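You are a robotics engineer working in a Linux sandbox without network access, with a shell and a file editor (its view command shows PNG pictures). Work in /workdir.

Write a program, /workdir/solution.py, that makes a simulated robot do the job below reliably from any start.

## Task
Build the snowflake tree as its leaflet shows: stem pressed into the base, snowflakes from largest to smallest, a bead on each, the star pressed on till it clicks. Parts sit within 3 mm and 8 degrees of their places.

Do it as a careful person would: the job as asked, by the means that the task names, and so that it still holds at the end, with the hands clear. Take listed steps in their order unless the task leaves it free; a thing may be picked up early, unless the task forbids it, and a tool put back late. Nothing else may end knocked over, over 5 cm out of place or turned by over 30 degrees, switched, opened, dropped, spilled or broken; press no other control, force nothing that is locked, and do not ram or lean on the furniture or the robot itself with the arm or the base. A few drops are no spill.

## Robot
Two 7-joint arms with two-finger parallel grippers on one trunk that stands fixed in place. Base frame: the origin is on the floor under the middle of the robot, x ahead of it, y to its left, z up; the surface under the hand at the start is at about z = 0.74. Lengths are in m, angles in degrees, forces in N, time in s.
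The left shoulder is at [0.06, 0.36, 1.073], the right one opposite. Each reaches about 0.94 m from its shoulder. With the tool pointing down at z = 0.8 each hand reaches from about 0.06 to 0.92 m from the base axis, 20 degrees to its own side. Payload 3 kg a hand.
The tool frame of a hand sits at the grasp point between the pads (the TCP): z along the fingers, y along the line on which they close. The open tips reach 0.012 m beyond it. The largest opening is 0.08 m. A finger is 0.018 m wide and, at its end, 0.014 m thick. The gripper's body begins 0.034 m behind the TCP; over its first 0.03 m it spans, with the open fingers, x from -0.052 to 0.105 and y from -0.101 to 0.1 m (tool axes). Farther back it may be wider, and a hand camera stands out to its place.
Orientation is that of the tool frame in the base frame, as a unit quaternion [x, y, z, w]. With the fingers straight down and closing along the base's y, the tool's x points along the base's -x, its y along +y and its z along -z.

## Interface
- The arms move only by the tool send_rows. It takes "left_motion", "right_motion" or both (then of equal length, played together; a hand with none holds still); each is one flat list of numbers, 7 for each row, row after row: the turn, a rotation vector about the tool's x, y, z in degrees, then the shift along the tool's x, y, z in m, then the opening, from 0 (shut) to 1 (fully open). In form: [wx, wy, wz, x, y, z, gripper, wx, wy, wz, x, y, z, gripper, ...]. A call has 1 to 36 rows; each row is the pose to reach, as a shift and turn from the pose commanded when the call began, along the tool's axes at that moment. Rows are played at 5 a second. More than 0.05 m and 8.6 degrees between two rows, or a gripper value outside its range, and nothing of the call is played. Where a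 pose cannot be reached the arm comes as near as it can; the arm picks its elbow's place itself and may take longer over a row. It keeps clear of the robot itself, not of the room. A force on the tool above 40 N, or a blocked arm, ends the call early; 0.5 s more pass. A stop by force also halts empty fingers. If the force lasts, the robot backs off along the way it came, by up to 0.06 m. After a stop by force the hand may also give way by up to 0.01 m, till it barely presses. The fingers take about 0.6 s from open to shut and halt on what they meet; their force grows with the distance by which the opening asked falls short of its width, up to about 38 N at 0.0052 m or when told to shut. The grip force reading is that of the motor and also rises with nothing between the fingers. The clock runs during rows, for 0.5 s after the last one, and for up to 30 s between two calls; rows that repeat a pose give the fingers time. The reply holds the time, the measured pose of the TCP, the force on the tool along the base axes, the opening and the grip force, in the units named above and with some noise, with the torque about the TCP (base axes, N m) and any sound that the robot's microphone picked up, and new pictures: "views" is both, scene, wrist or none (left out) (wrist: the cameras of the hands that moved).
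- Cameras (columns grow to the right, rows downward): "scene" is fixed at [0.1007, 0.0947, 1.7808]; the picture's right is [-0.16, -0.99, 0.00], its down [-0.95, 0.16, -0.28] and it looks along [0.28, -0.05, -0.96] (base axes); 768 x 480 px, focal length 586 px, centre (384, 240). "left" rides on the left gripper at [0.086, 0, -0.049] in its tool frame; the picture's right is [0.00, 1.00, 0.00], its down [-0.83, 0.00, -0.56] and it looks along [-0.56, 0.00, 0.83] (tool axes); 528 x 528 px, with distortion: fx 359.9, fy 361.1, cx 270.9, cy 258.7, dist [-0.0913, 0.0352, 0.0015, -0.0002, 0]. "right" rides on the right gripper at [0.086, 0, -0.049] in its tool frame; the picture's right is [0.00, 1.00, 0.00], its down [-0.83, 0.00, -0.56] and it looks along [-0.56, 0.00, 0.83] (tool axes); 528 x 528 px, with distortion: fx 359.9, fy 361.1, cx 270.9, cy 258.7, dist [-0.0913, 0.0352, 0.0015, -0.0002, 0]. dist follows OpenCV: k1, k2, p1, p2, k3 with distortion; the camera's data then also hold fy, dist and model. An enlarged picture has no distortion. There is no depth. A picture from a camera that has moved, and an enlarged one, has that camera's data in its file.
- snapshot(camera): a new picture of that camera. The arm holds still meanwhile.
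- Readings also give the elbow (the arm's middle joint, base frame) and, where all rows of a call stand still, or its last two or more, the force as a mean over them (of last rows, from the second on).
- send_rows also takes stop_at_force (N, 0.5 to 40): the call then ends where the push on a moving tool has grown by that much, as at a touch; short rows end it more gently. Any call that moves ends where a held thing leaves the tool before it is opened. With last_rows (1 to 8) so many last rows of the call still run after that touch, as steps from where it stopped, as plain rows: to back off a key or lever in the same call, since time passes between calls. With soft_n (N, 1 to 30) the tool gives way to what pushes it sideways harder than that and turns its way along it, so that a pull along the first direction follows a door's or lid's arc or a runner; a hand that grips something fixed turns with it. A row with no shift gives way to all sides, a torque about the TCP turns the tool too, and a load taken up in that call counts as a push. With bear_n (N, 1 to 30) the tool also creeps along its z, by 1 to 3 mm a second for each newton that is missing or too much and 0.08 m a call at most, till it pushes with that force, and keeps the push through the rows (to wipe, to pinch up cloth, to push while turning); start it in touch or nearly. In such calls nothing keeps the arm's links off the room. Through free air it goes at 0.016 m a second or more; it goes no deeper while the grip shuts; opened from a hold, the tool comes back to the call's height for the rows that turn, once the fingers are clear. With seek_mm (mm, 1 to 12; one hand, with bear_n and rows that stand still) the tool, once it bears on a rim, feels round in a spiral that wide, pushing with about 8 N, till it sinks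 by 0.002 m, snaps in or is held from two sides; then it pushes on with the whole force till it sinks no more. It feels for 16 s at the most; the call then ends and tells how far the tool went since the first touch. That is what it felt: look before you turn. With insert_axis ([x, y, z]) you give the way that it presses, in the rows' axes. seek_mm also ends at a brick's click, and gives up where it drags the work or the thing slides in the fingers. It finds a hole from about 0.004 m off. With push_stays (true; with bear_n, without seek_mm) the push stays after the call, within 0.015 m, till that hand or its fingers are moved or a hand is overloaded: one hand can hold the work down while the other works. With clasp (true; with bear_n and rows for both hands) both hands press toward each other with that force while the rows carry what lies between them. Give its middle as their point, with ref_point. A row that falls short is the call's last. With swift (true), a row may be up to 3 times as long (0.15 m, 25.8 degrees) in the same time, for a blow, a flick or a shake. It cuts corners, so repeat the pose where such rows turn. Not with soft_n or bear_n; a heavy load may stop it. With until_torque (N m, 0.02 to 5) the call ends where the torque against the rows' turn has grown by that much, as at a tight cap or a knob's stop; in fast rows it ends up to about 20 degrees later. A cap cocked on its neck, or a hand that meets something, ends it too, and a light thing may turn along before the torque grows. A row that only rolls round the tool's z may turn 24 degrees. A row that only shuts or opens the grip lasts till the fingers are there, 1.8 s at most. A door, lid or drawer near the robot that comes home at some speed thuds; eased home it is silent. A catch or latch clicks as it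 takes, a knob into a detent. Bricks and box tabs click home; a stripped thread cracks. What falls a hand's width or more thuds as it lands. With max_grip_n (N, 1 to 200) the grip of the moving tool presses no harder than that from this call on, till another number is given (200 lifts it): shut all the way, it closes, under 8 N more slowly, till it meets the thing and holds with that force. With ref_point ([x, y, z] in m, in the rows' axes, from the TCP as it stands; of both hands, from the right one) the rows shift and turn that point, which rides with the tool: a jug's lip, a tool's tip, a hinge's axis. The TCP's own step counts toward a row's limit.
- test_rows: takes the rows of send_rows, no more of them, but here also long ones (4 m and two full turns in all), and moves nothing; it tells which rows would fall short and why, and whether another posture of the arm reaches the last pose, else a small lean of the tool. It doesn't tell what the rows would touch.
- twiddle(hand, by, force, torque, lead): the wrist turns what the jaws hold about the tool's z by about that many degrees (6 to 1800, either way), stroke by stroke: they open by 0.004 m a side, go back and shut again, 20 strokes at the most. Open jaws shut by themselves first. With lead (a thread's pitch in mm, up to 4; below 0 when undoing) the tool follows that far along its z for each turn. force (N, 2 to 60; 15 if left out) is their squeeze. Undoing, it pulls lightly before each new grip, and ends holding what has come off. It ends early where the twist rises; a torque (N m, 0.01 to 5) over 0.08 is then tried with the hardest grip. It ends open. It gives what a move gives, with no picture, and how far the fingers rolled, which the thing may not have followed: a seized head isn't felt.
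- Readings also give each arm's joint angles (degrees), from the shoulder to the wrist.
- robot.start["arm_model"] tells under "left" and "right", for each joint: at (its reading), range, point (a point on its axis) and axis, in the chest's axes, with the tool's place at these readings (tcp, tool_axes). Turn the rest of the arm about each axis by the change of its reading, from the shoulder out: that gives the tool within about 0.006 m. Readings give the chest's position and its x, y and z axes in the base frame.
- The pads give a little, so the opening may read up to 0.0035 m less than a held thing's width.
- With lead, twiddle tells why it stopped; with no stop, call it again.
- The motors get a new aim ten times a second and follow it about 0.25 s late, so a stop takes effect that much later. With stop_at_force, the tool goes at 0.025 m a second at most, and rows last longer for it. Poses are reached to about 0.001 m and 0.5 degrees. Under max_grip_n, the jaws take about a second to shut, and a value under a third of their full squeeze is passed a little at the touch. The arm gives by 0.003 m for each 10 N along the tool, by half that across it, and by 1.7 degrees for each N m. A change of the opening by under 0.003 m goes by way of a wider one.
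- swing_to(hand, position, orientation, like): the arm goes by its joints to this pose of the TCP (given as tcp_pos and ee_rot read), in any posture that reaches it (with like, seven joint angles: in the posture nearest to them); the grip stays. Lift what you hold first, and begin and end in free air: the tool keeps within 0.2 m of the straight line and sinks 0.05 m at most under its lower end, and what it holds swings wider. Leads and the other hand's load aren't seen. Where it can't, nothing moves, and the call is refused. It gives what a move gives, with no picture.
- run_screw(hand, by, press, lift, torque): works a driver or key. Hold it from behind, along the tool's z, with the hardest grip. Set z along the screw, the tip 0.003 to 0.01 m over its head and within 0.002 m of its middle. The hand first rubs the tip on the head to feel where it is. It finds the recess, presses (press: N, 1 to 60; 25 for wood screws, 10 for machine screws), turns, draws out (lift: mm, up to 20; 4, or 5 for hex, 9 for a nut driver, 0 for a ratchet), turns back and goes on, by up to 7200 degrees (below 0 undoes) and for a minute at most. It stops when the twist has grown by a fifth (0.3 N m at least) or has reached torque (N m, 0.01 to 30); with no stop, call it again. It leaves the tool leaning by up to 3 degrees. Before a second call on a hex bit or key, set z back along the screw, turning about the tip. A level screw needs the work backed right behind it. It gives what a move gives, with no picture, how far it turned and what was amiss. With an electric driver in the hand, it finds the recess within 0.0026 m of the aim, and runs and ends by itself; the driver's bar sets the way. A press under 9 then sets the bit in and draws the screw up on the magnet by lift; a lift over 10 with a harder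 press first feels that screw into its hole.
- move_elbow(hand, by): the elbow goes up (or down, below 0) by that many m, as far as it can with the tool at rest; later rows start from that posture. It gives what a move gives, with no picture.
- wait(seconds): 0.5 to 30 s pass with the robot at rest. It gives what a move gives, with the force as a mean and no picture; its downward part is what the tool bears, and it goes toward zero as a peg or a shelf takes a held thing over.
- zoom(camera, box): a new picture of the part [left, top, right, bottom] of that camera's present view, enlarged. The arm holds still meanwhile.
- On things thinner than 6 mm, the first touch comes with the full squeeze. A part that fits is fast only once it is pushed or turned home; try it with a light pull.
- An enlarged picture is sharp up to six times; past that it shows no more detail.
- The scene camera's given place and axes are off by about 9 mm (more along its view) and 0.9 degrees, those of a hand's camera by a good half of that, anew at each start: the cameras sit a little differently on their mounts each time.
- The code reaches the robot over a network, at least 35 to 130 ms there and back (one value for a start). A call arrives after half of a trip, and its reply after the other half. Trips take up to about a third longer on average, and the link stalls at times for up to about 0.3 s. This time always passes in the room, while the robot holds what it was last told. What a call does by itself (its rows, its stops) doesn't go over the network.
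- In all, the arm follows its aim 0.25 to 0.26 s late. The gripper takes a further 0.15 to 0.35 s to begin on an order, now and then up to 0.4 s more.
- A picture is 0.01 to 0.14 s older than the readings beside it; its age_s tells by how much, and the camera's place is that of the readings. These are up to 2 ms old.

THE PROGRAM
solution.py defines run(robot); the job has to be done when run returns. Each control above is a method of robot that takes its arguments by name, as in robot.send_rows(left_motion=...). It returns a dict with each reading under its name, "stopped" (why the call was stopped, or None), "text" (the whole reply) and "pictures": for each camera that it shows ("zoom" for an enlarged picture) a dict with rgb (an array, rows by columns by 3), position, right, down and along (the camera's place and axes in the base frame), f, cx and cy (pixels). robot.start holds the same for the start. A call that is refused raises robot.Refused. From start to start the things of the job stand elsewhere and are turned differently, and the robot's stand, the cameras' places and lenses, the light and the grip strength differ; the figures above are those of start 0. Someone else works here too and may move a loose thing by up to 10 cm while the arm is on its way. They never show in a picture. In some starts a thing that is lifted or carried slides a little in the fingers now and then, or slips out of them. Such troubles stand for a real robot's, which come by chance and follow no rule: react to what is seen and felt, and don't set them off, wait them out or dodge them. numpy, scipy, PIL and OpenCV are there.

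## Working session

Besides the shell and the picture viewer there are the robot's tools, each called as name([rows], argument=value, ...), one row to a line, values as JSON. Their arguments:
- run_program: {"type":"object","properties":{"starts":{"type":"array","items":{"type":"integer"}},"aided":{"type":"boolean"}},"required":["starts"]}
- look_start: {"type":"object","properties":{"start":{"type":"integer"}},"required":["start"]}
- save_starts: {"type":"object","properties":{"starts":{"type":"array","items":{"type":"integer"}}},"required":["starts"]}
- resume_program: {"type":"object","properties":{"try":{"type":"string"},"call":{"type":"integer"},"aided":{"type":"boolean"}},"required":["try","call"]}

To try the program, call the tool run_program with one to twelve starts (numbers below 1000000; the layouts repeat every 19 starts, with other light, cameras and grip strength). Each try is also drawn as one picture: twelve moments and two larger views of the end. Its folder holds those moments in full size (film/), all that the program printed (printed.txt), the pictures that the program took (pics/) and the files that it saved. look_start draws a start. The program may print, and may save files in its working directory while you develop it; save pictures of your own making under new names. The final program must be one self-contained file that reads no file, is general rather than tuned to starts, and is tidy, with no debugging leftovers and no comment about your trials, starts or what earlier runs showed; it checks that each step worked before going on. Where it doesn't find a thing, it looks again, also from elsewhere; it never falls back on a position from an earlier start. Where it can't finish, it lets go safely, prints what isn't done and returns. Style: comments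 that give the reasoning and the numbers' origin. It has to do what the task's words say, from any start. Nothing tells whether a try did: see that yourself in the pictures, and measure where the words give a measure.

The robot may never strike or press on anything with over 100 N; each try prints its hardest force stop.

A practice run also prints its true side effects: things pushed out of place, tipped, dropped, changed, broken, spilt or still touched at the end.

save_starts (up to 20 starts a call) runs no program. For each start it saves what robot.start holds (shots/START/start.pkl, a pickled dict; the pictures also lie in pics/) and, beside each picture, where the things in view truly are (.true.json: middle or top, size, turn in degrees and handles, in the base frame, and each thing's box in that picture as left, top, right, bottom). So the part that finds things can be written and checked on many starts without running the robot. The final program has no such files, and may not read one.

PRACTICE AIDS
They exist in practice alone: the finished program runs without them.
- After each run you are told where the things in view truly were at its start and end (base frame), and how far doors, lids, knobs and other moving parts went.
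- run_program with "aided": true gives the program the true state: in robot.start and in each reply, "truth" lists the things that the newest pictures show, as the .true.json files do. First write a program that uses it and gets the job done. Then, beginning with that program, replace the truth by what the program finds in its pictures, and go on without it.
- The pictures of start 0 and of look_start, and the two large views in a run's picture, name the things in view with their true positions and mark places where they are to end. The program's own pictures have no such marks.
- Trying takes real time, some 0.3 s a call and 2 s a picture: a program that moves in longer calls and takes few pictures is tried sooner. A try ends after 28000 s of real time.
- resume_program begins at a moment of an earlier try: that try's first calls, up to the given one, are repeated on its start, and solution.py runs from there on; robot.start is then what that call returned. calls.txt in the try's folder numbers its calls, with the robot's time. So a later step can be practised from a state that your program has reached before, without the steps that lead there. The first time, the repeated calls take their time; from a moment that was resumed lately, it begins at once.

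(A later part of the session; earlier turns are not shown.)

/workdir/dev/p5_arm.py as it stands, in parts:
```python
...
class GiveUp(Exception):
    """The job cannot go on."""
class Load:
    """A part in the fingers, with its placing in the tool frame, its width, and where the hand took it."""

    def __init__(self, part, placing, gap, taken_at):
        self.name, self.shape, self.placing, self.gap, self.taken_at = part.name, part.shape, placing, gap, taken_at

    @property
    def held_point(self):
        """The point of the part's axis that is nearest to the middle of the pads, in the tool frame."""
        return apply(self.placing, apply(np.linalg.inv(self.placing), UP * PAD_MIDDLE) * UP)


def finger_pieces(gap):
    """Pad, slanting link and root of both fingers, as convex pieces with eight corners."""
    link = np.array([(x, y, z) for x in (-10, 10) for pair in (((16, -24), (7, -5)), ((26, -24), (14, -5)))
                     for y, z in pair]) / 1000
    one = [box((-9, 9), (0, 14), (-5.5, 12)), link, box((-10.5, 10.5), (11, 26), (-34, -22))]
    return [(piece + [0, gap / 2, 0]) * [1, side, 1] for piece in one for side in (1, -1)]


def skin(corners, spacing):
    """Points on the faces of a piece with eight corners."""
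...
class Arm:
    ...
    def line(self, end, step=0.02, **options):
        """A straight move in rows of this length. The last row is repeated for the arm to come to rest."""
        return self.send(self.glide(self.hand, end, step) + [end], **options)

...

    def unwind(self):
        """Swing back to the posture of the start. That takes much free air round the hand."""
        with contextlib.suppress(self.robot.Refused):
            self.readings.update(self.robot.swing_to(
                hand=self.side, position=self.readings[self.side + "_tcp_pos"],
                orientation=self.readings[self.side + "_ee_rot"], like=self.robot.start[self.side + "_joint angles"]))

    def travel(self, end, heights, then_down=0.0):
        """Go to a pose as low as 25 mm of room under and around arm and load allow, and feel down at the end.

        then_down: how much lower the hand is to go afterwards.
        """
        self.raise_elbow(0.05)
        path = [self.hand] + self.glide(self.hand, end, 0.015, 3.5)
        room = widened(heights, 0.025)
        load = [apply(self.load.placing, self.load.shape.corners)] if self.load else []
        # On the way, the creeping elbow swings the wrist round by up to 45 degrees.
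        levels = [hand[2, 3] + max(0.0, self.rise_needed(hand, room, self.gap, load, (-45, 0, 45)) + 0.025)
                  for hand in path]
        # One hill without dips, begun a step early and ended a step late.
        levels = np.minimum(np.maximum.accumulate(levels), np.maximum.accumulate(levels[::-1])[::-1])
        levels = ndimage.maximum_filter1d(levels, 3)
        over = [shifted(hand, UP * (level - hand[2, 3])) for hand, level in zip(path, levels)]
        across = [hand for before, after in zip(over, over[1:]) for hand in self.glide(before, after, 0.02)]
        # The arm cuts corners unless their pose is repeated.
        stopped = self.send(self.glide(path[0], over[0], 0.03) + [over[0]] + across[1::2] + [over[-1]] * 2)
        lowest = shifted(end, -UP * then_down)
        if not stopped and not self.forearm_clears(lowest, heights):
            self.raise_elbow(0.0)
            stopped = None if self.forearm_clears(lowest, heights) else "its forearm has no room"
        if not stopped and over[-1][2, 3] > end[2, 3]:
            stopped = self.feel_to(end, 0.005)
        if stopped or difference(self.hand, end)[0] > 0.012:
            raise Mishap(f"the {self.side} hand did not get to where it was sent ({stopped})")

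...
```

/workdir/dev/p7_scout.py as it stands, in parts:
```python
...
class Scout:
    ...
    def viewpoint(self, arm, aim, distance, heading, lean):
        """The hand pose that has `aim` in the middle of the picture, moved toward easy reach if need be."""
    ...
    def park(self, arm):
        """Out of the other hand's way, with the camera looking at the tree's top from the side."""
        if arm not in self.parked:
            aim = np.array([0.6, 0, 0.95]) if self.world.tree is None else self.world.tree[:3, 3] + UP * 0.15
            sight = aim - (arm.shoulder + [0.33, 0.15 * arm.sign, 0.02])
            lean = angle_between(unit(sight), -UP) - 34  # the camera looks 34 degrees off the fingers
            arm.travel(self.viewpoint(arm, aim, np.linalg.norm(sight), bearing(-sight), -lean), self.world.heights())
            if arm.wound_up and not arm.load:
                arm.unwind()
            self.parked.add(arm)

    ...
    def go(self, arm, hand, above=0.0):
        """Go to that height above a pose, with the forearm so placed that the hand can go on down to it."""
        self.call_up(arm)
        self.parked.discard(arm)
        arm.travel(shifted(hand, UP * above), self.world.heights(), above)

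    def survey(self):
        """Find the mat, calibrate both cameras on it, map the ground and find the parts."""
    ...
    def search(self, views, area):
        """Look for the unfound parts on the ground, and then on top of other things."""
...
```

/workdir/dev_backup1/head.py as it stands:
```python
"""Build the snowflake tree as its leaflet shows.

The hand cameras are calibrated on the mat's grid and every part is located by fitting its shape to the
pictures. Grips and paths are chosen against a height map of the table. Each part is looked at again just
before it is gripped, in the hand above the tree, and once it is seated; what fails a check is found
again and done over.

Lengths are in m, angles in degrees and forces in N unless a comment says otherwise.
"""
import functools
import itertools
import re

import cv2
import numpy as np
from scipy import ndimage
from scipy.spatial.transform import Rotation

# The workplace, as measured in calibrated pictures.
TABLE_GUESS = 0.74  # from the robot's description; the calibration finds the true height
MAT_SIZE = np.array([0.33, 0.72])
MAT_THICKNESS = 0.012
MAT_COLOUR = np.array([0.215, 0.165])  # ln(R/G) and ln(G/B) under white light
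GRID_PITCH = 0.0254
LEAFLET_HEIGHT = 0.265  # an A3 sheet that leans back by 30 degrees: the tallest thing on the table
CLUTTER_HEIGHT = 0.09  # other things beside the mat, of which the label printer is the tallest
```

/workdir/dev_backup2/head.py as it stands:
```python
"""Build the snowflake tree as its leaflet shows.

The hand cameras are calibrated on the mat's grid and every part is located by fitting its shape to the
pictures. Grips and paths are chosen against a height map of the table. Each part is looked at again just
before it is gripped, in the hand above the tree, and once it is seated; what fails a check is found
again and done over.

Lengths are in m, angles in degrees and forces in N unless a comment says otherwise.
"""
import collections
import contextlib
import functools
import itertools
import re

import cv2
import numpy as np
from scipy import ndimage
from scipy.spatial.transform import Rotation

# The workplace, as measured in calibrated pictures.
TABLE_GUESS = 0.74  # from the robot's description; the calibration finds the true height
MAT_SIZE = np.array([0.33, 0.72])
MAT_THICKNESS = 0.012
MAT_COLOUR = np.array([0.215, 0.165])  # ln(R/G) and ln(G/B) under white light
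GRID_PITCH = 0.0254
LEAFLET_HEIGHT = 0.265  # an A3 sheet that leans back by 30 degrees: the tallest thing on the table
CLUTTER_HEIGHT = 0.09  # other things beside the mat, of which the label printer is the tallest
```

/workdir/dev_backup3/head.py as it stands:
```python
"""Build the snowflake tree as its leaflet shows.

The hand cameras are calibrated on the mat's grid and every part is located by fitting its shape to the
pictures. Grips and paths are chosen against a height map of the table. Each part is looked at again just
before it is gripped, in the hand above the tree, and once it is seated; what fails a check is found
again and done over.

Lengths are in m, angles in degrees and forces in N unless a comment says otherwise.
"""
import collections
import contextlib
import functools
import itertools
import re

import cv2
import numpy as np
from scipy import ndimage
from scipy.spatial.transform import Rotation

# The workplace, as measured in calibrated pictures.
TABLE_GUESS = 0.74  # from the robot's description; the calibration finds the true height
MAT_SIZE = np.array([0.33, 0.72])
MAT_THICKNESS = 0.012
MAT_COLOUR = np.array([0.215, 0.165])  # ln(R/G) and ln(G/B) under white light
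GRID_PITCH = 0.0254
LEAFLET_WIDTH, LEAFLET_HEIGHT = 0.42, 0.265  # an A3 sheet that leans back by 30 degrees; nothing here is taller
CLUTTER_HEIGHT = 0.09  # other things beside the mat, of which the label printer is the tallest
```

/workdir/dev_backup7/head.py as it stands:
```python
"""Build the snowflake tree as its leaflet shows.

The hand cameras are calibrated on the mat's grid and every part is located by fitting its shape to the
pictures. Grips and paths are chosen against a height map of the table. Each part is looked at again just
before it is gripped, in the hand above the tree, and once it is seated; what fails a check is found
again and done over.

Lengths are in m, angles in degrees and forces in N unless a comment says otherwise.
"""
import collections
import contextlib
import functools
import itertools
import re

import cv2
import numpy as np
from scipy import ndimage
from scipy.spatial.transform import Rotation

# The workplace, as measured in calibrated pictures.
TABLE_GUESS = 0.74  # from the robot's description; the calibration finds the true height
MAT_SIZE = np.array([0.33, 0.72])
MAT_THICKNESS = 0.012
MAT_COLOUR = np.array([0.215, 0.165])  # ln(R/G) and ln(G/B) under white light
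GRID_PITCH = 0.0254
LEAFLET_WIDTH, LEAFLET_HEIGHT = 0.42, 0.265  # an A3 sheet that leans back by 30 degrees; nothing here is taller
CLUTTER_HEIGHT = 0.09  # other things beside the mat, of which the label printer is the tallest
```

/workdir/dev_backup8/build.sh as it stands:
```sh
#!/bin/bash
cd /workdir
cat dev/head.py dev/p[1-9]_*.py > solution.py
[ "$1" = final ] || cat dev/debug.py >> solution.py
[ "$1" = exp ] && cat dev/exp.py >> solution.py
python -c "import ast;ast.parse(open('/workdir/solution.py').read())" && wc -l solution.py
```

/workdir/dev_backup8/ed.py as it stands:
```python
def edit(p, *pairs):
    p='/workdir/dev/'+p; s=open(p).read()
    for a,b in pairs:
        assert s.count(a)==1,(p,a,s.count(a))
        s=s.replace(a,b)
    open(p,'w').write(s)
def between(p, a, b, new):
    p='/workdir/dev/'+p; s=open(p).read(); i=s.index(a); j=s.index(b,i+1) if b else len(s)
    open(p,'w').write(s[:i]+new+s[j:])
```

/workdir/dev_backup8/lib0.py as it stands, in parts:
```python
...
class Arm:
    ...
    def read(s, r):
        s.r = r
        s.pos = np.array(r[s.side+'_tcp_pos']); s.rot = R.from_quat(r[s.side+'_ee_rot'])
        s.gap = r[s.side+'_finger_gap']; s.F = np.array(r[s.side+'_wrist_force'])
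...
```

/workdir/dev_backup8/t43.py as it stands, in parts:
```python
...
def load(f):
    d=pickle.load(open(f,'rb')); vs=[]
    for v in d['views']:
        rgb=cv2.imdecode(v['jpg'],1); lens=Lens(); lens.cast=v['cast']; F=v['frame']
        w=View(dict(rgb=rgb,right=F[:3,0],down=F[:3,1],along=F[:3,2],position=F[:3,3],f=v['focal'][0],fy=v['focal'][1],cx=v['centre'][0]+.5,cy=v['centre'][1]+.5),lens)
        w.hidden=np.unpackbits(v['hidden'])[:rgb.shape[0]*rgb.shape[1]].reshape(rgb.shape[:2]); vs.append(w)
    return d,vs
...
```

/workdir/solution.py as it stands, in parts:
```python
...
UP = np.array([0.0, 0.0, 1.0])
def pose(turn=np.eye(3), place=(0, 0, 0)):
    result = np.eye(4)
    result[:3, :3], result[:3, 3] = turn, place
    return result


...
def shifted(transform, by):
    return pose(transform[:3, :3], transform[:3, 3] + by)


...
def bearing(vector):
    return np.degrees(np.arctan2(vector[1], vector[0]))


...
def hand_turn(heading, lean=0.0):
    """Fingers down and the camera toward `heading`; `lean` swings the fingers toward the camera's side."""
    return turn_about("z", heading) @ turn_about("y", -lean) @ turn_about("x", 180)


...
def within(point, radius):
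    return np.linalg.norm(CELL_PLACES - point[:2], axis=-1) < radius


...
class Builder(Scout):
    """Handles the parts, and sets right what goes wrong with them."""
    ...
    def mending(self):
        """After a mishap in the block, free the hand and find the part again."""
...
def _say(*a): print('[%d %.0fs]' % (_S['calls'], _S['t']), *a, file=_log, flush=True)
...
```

```bash
cd /workdir; python - <<'E'
import glob,re,numpy as np,pickle
R=[]
for f in sorted(glob.glob('runs/0[12]*/log.txt')+glob.glob('runs/03[01234]*/log.txt')):
    for l in open(f):
        m=re.search(r'travel (\w+) \[(.*?)\] head (\S+) tilt (\S+) J \[(.*?)\] model roll (\S+) bend (\S+)',l)
        if m: R.append((f[5:-8],m[1],m[2],m[3],m[4],np.array(m[5].split(),int),int(m[6]),int(m[7])))
print(len(R), len({r[0] for r in R}))
J=np.array([r[5] for r in R]); print(np.percentile(abs(J[:,4]),[50,90,99,99.9,100]), np.percentile(J[:,5],[0,.1,1,10]))
for r in R:
    if abs(r[5][4])>88 or r[5][5]<-5: print(*r)
s=pickle.load(open('shots/12/start.pkl','rb')); print(s['arm_model']['left']['range'],s['arm_model']['right']['range'])
E
```

```text
6532 85
[ 14.     46.     70.     93.938 145.   ] [-8.     3.531 11.    29.   ]
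017_start18 left 0.392 0.048 0.808 15 40 [ 32  18  17 143 -93  40 -31] -11 35
018_start0 left  0.407 -0.073  0.809 15 40 [ 16  38  44 124 -90  61 -40] 2 40
021_start23 left 0.64  0.02  0.997 93 77 [   5   25   13  112   91   63 -134] 88 68
021_start23 left 0.639 0.021 0.997 93 78 [   4   25   14  112   91   63 -134] 88 68
021_start30 right  0.551 -0.018  0.809 -15 40 [ 27  31  11 120 -90  36 -48] -7 31
021_start30 right 0.679 0.017 1.007 -4 61 [ 55  26 -24 106 -90  26 -60] -20 34
022_start8 right  0.553 -0.122  0.864 -137 27 [  6  19  24 142  24  -8 -42] 59 -10
022_start8 right  0.457 -0.201  0.808 -137 27 [  17   17    9  140  145    4 -162] 35 -28
023_start56 left 0.391 0.048 0.809 15 40 [ 35  18  15 143 -93  39 -32] -10 35
023_start68 left  0.415 -0.178  0.802 1 40 [ 30  45  36 109 -93  55 -52] 12 36
023_start68 right  0.551 -0.017  0.809 -15 40 [ 24  32  15 120 -91  37 -49] -8 31
024_start36 right 0.521 0.034 0.809 -0 40 [  28   32   15  120 -100   32  -50] -17 25
024_start36 right 0.478 0.12  0.795 -1 40 [ 36  39  18 111 -90  40 -53] -12 31
024_start36 right 0.58  0.019 1.008 0 60 [ 60  13 -22 122 -99  31 -53] -13 35
024_start36 left 0.579 0.02  0.99  159 66 [ 43  14   1 123 -92  55  93] -135 55
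024_start37 left  0.313 -0.072  0.809 -3 40 [ 23  29  42 136 -98  51 -37] -5 35
025_start23 left 0.637 0.019 0.896 30 94 [  51   45   -4  104 -100   85  -31] -14 87
025_start23 left 0.61  0.062 0.849 116 45 [  14   29   14  118   95   23 -128] 79 28
025_start45 left 0.645 0.045 0.857 121 44 [  14   34   18  111   97   12 -126] 82 29
025_start54 left  0.645 -0.016  0.912 125 45 [  15   32   24  108   91    3 -113] -85 -24
026_start106 right  0.552 -0.018  0.809 -15 40 [ 20  32  18 120 -93  38 -48] -7 30
026_start117 right 0.609 0.033 0.809 -0 40 [ 32  39   4 106 -93  24 -60] -18 22
033_start6 right 0.609 0.054 0.809 -0 40 [ 25  42  14 104 -93  30 -64] -22 23
[[-164.0, 164.0], [-99.0, 99.0], [-164.0, 164.0], [6.0, 174.0], [-164.0, 164.0], [-33.0, 179.0], [-209.0, 119.0]] [[-164.0, 164.0], [-99.0, 99.0], [-164.0, 164.0], [6.0, 174.0], [-164.0, 164.0], [-33.0, 179.0], [-209.0, 119.0]]
```

```bash
cd /workdir; cat > /tmp/e.py <<'E'
exec(open('dev/ed.py').read())
between('p5_arm.py','    def unwind(','    def travel(','''    @property
    def flipped(self):
        """A wrist that was bent back may come out of that turned over, and rows then run it into its stops."""
        return abs(self.readings[self.side + "_joint angles"][4]) > 110

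    def unwind(self, end, heights):
        """Swing to that pose in the posture of the start, if there is the free air that this takes."""
        below = max(heights[within(point, 0.2)].max() for point in np.linspace(self.hand[:3, 3], end[:3, 3], 5))
        if min(self.hand[2, 3], end[2, 3]) > below + 0.07:  # it may stray by 20 cm and sink by 5
            with contextlib.suppress(self.robot.Refused):
                self.readings.update(self.robot.swing_to(
                    hand=self.side, position=end[:3, 3].tolist(), like=self.robot.start[self.side + "_joint angles"],
                    orientation=Rotation.from_matrix(end[:3, :3]).as_quat().tolist()))

''')
edit('p7_scout.py',('''            arm.travel(self.viewpoint(arm, aim, np.linalg.norm(sight), bearing(-sight), -lean), self.world.heights())
            if arm.wound_up and not arm.load:
                arm.unwind()
''','''            spot, heights = self.viewpoint(arm, aim, np.linalg.norm(sight), bearing(-sight), -lean), self.world.heights()
            if arm.flipped:
                arm.line(shifted(arm.hand, UP * max((spot - arm.hand)[2, 3], 0.0)))
                arm.unwind(spot, heights)
            arm.travel(spot, heights)
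            if arm.wound_up and not arm.load:
                arm.unwind(spot, heights)
'''),('''        if arm.wound_up and not arm.load:
            self.park(arm)
''','''        if arm.flipped or arm.wound_up and not arm.load:
            self.park(arm)
'''))
E
python /tmp/e.py; awk 'length>120' dev/p*.py
cat > dev/exp4.py <<'E'

# ======================= EXPERIMENT: forced flip
def _build(self):
    self.survey(); w = self.world
    for arm, low in itertools.product(self.arms, (0, 1, 2)):
        s = arm.sign; j = np.array([62, 20, -85, 131, -132, -18, -29.]) if low else np.array([0, 10, 0, 140, -160, -10, 0.])
        if s < 0: j[[0, 2, 4]] *= -1; j[6] = -90 - j[6]
        hi = pose(hand_turn(30*s, 34), [.5, (.45, .45, .3)[low]*s + w.mat[1,3]*.5, .98])
        self.go(arm, hi)
        try: arm.readings.update(arm.robot.swing_to(hand=arm.side, position=hi[:3,3].tolist(), orientation=Rotation.from_matrix(hi[:3,:3]).as_quat().tolist(), like=j.tolist()))
        except arm.robot.Refused as e: _say('refused', e); continue
        _say('FLIP', arm.side, arm.readings[arm.side + '_joint angles'], arm.flipped)
        if low: arm.line(pose(hand_turn(10*s, 24), [*hi[:2,3], .85]))
        _say('NOW', arm.side, arm.readings[arm.side + '_joint angles'], arm.flipped)
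        with self.mending(): self.go(arm, pose(hand_turn(180, 0), [.5, .2*s, .9]))
        _say('AFTER', arm.side, arm.readings[arm.side + '_joint angles'], arm.flipped, arm.hand[:3,3])
    raise GiveUp('experiment over')
Builder.build = _build
E
python - <<'E'
s=open('/workdir/dev/p7_scout.py').read()
s=s.replace('''            spot, heights = self.viewpoint(arm, aim, np.linalg.norm(sight), bearing(-sight), -lean), self.world.heights()
''','''            spot = self.viewpoint(arm, aim, np.linalg.norm(sight), bearing(-sight), -lean)
            heights = self.world.heights()
''')
open('/workdir/dev/p7_scout.py','w').write(s)
E
dev/build.sh; cat dev/exp4.py >> solution.py
```

```text
            spot, heights = self.viewpoint(arm, aim, np.linalg.norm(sight), bearing(-sight), -lean), self.world.heights()
2307 solution.py
```

run_program(starts=[12,0])

```text
start 12: the program ran to its end; ended at 296 s after 124 calls; force stops 0; side effects: none; picture: runs/037_start12/film.png
truly, at the start (base frame, m): huge green snowflake middle [0.635, 0.35, 0.766], turned -90.0 degrees; red wooden bead middle [0.752, 0.347, 0.747], turned -31.0 degrees; large white snowflake middle [0.64, -0.205, 0.766], turned -67.0 degrees; red wooden bead middle [0.63, 0.449, 0.747], turned -157.0 degrees; large green snowflake middle [0.49, 0.34, 0.766], turned -44.0 degrees; red wooden bead middle [0.713, 0.185, 0.759], turned 8.0 degrees; medium white snowflake middle [0.5, -0.2, 0.766], turned -21.0 degrees; red wooden bead middle [0.497, -0.081, 0.759], turned -101.0 degrees; medium green snowflake middle [0.65, 0.215, 0.766], turned 2.0 degrees; red wooden bead middle [0.357, -0.051, 0.747], turned -157.0 degrees; small white snowflake middle [0.655, -0.075, 0.766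], turned 25.0 degrees; red wooden bead middle [0.405, 0.197, 0.759], turned -135.0 degrees; small green snowflake middle [0.54, 0.22, 0.766], turned 48.0 degrees; red wooden bead middle [0.372, 0.139, 0.747], turned 6.0 degrees; tree stem middle [0.55, -0.08, 0.845], turned -90.0 degrees; gold star topper middle [0.435, -0.125, 0.783], turned -90.0 degrees
truly, at the end (base frame, m): huge green snowflake middle [0.635, 0.35, 0.766], turned -90.0 degrees; red wooden bead middle [0.752, 0.347, 0.747], turned -31.0 degrees; large white snowflake middle [0.64, -0.205, 0.766], turned -67.0 degrees; red wooden bead middle [0.63, 0.449, 0.747], turned -157.0 degrees; large green snowflake middle [0.49, 0.34, 0.766], turned -44.0 degrees; red wooden bead middle [0.713, 0.185, 0.759], turned 8.0 degrees; medium white snowflake middle [0.5, -0.2, 0.766], turned -21.0 degrees; red wooden bead middle [0.497, -0.081, 0.759], turned -101.0 degrees; medium green snowflake middle [0.65, 0.215, 0.766], turned 2.0 degrees; red wooden bead middle [0.357, -0.051, 0.747], turned -157.0 degrees; small white snowflake middle [0.655, -0.075, 0.766], turned 25.0 degrees; red wooden bead middle [0.405, 0.197, 0.759], turned -135.0 degrees; small green snowflake middle [0.54, 0.22, 0.766], turned 48.0 degrees; red wooden bead middle [0.372, 0.139, 0.747], turned 6.0 degrees; tree stem middle [0.55, -0.08, 0.845], turned -90.0 degrees; gold star topper middle [0.435, -0.125, 0.783], turned -90.0 degrees
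Stopped, because experiment over. Not done: stem, flake 1, bead 1, flake 2, bead 2, flake 3, bead 3, flake 4, bead 4, flake 5, bead 5, flake 6, bead 6, flake 7, bead 7, star.

start 0: the program ran to its end; ended at 306 s after 138 calls; force stops 0; side effects: none; picture: runs/037_start0/film.png
truly, at the start (base frame, m): huge green snowflake middle [0.535, 0.3, 0.766], turned -90.0 degrees; red wooden bead middle [0.337, 0.014, 0.759], turned -91.0 degrees; large white snowflake middle [0.54, -0.255, 0.766], turned -67.0 degrees; red wooden bead middle [0.293, -0.088, 0.759], turned 1.0 degrees; large green snowflake middle [0.39, 0.29, 0.766], turned -44.0 degrees; red wooden bead middle [0.409, -0.073, 0.759], turned 118.0 degrees; medium white snowflake middle [0.4, -0.25, 0.766], turned -21.0 degrees; red wooden bead middle [0.371, -0.124, 0.759], turned -174.0 degrees; medium green snowflake middle [0.55, 0.165, 0.766], turned 2.0 degrees; red wooden bead middle [0.358, 0.113, 0.759], turned -2.0 degrees; small white snowflake middle [0.555, -0.125, 0.766], turned 25.0 degrees; red wooden bead middle [0.295, 0.019, 0.759], turned 50.0 degrees; small green snowflake middle [0.44, 0.17, 0.766], turned 48.0 degrees; red wooden bead middle [0.299, 0.097, 0.759], turned 59.0 degrees; tree stem middle [0.45, -0.13, 0.845], turned -90.0 degrees; gold star topper middle [0.335, -0.175, 0.783], turned -90.0 degrees
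truly, at the end (base frame, m): huge green snowflake middle [0.535, 0.3, 0.766], turned -90.0 degrees; red wooden bead middle [0.337, 0.014, 0.759], turned -91.0 degrees; large white snowflake middle [0.54, -0.255, 0.766], turned -67.0 degrees; red wooden bead middle [0.293, -0.088, 0.759], turned 1.0 degrees; large green snowflake middle [0.39, 0.29, 0.766], turned -44.0 degrees; red wooden bead middle [0.409, -0.073, 0.759], turned 118.0 degrees; medium white snowflake middle [0.4, -0.25, 0.766], turned -21.0 degrees; red wooden bead middle [0.371, -0.124, 0.759], turned -174.0 degrees; medium green snowflake middle [0.55, 0.165, 0.766], turned 2.0 degrees; red wooden bead middle [0.358, 0.113, 0.759], turned -2.0 degrees; small white snowflake middle [0.555, -0.125, 0.766], turned 25.0 degrees; red wooden bead middle [0.295, 0.019, 0.759], turned 50.0 degrees; small green snowflake middle [0.44, 0.17, 0.766], turned 48.0 degrees; red wooden bead middle [0.299, 0.097, 0.759], turned 59.0 degrees; tree stem middle [0.45, -0.13, 0.845], turned -90.0 degrees; gold star topper middle [0.335, -0.175, 0.783], turned -90.0 degrees
between grips: the right hand did not get to where it was sent (it fell behind)
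Stopped, because experiment over. Not done: stem, flake 1, bead 1, flake 2, bead 2, flake 3, bead 3, flake 4, bead 4, flake 5, bead 5, flake 6, bead 6, flake 7, bead 7, star.
```

```bash
cd /workdir && ls && ls dev && wc -l dev/head.py dev/p*.py && grep "FLIP\|NOW\|AFTER\|swing\|refused\|MISHAP" runs/037_start{0,12}/log.txt | cut -c1-260
```

```text
dev
dev_backup1
dev_backup2
dev_backup3
dev_backup4
dev_backup5
dev_backup6
dev_backup7
dev_backup8
final_v1.py
pics
runs
shots
solution.py
start0
worlds
worlds_old
build.sh
chroma.py
colors.py
debug.py
e1.py
e2.py
e3.py
e4.py
e5.py
e6.py
e7.py
e8.py
ed.py
exp.py
exp2.py
exp3.py
exp4.py
head.py
lib0.py
lib1.py
mont.py
off.py
off2.py
p1_pictures.py
p2_calib.py
p3_shapes.py
p4_world.py
p5_arm.py
p6_plan.py
p7_scout.py
p8_job.py
qs.py
t1.py
t10.py
t11.py
t12.py
t13.py
t14.py
t15.py
t16.py
t17.py
t18.py
t19.py
t2.py
t20.py
t21.py
t22.py
t23.py
t24.py
t25.py
t26.py
t27.py
t28.py
t29.py
t3.py
t30.py
t31.py
t32.py
t33.py
t34.py
t35.py
t36.py
t37.py
t38.py
t39.py
t4.py
t40.py
t41.py
t42.py
t43.py
t44.py
t45.py
t46.py
t47.py
t48.py
t49.py
t5.py
t50.py
t51.py
t52.py
t53.py
t54.py
t55.py
t56.py
t57.py
t58.py
t59.py
t6.py
t60.py
t7.py
t8.py
t9.py
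yaws.py
    31 dev/head.py
   194 dev/p1_pictures.py
    87 dev/p2_calib.py
   243 dev/p3_shapes.py
   285 dev/p4_world.py
   316 dev/p5_arm.py
   178 dev/p6_plan.py
   309 dev/p7_scout.py
   553 dev/p8_job.py
  2196 total
runs/037_start0/log.txt:[70 122s]     swing_to
runs/037_start0/log.txt:[70 122s] FLIP left [52.0, -38.5, -69.0, 154.9, -92.2, 38.5, -95.7] False
runs/037_start0/log.txt:[70 122s] NOW left [52.0, -38.5, -69.0, 154.9, -92.2, 38.5, -95.7] False
runs/037_start0/log.txt:[74 132s] AFTER left [34.5, 3.3, -14.6, 143.6, 1.9, 32.9, 18.5] False [0.5007 0.2009 0.9014]
runs/037_start0/log.txt:[77 142s]     swing_to
runs/037_start0/log.txt:[77 142s] FLIP left [84.3, 21.9, -106.1, 137.6, -135.1, -19.3, -25.8] True
runs/037_start0/log.txt:[78 145s] NOW left [-23.1, 15.3, -0.4, 136.3, -131.8, -7.2, -59.9] True
runs/037_start0/log.txt:[80 158s]     swing_to
runs/037_start0/log.txt:[86 170s] AFTER left [-87.5, -11.2, 109.1, 142.9, 18.8, 34.8, 6.3] False [0.5    0.201  0.9001]
runs/037_start0/log.txt:[90 184s]     swing_to
runs/037_start0/log.txt:[95 196s]     swing_to
runs/037_start0/log.txt:[95 196s] FLIP left [29.3, -16.9, -23.0, 155.8, -69.6, 27.4, -84.1] False
runs/037_start0/log.txt:[96 198s] NOW left [22.4, 12.3, -25.8, 144.1, -106.9, -2.5, -64.5] False
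runs/037_start0/log.txt:[98 206s] AFTER left [33.6, 3.6, -13.6, 143.2, 1.8, 33.6, 18.2] False [0.5002 0.2008 0.9004]
runs/037_start0/log.txt:[105 224s]     swing_to
runs/037_start0/log.txt:[105 224s] FLIP right [-60.1, -23.9, 64.9, 161.1, 47.3, 1.9, -188.9] False
runs/037_start0/log.txt:[105 224s] NOW right [-60.1, -23.9, 64.9, 161.1, 47.3, 1.9, -188.9] False
runs/037_start0/log.txt:[109 236s] AFTER right [-76.3, -29.9, 98.9, 140.2, 44.6, 44.4, -11.5] False [ 0.5009 -0.2001  0.8995]
runs/037_start0/log.txt:[116 252s]     swing_to
runs/037_start0/log.txt:[116 252s] FLIP right [-54.9, -21.7, 54.7, 163.6, 20.9, -0.1, -168.6] False
runs/037_start0/log.txt:[117 255s] NOW right [-164.7, -13.1, 146.0, 157.4, -39.1, -16.0, -146.2] False
runs/037_start0/log.txt:[118 258s] AFTER right [-150.5, -17.3, 136.4, 124.6, -163.4, -32.7, 5.7] True [ 0.4801 -0.4338  0.9151]
runs/037_start0/log.txt:[120 266s]     swing_to
runs/037_start0/log.txt:[128 281s]     swing_to
runs/037_start0/log.txt:[128 281s] FLIP right [-47.2, -32.6, 69.0, 160.6, 18.2, 11.0, -143.0] False
runs/037_start0/log.txt:[129 283s] NOW right [-117.0, -15.2, 128.2, 159.9, -9.5, -11.7, -145.7] False
runs/037_start0/log.txt:[135 298s] AFTER right [-74.1, -40.2, 95.8, 139.3, 55.0, 51.6, -18.2] False [ 0.4993 -0.2014  0.9003]
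runs/037_start12/log.txt:[66 116s]     swing_to
runs/037_start12/log.txt:[66 116s] FLIP left [52.9, -43.7, -73.1, 154.0, -95.1, 41.6, -98.6] False
runs/037_start12/log.txt:[66 116s] NOW left [52.9, -43.7, -73.1, 154.0, -95.1, 41.6, -98.6] False
runs/037_start12/log.txt:[70 126s] AFTER left [37.2, 3.6, -17.1, 143.6, 2.4, 32.8, 18.0] False [0.5002 0.2001 0.9001]
runs/037_start12/log.txt:[73 136s]     swing_to
runs/037_start12/log.txt:[73 136s] FLIP left [80.4, 18.4, -105.4, 136.8, -135.9, -18.2, -29.2] True
runs/037_start12/log.txt:[74 138s] NOW left [-32.1, 16.2, 4.2, 136.2, -127.0, -7.6, -69.4] True
runs/037_start12/log.txt:[76 150s]     swing_to
runs/037_start12/log.txt:[81 161s] AFTER left [-86.4, -12.3, 108.3, 142.7, 20.1, 35.3, 5.6] False [0.4997 0.2006 0.8994]
runs/037_start12/log.txt:[84 173s]     swing_to
runs/037_start12/log.txt:[89 185s]     swing_to
runs/037_start12/log.txt:[89 185s] FLIP left [28.9, -18.0, -27.3, 156.6, -72.7, 25.6, -85.5] False
runs/037_start12/log.txt:[90 188s] NOW left [21.2, 12.6, -28.3, 143.6, -109.4, -4.2, -64.9] False
runs/037_start12/log.txt:[92 195s] AFTER left [39.3, 3.7, -19.2, 143.5, 2.3, 33.0, 18.0] False [0.4999 0.2009 0.8991]
runs/037_start12/log.txt:[98 212s]     swing_to
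runs/037_start12/log.txt:[98 212s] FLIP right [-61.9, -29.2, 71.7, 160.0, 55.8, 5.8, -190.7] False
runs/037_start12/log.txt:[98 212s] NOW right [-61.9, -29.2, 71.7, 160.0, 55.8, 5.8, -190.7] False
runs/037_start12/log.txt:[102 223s] AFTER right [-26.1, 4.7, 45.5, 143.7, -5.8, 33.1, 24.1] False [ 0.499  -0.1999  0.8999]
runs/037_start12/log.txt:[105 233s]     swing_to
runs/037_start12/log.txt:[105 233s] FLIP right [-53.3, -23.8, 57.9, 163.8, 24.9, 1.1, -167.4] False
runs/037_start12/log.txt:[106 235s] NOW right [-156.7, -12.6, 144.2, 159.4, -27.5, -15.7, -152.4] False
runs/037_start12/log.txt:[109 249s]     swing_to
runs/037_start12/log.txt:[112 257s] AFTER right [-26.1, 4.8, 45.4, 143.5, -5.8, 33.2, 24.0] False [ 0.5    -0.2002  0.9001]
runs/037_start12/log.txt:[115 266s]     swing_to
runs/037_start12/log.txt:[115 266s] FLIP right [-46.7, -33.8, 71.5, 159.0, 17.7, 13.1, -139.3] False
runs/037_start12/log.txt:[116 269s] NOW right [-111.8, -16.3, 127.4, 158.7, -7.1, -10.2, -143.4] False
runs/037_start12/log.txt:[121 282s] AFTER right [-74.3, -38.8, 96.3, 139.2, 53.6, 50.6, -17.3] False [ 0.5002 -0.2002  0.9005]
runs/037_start12/log.txt:[124 296s]     swing_to
```

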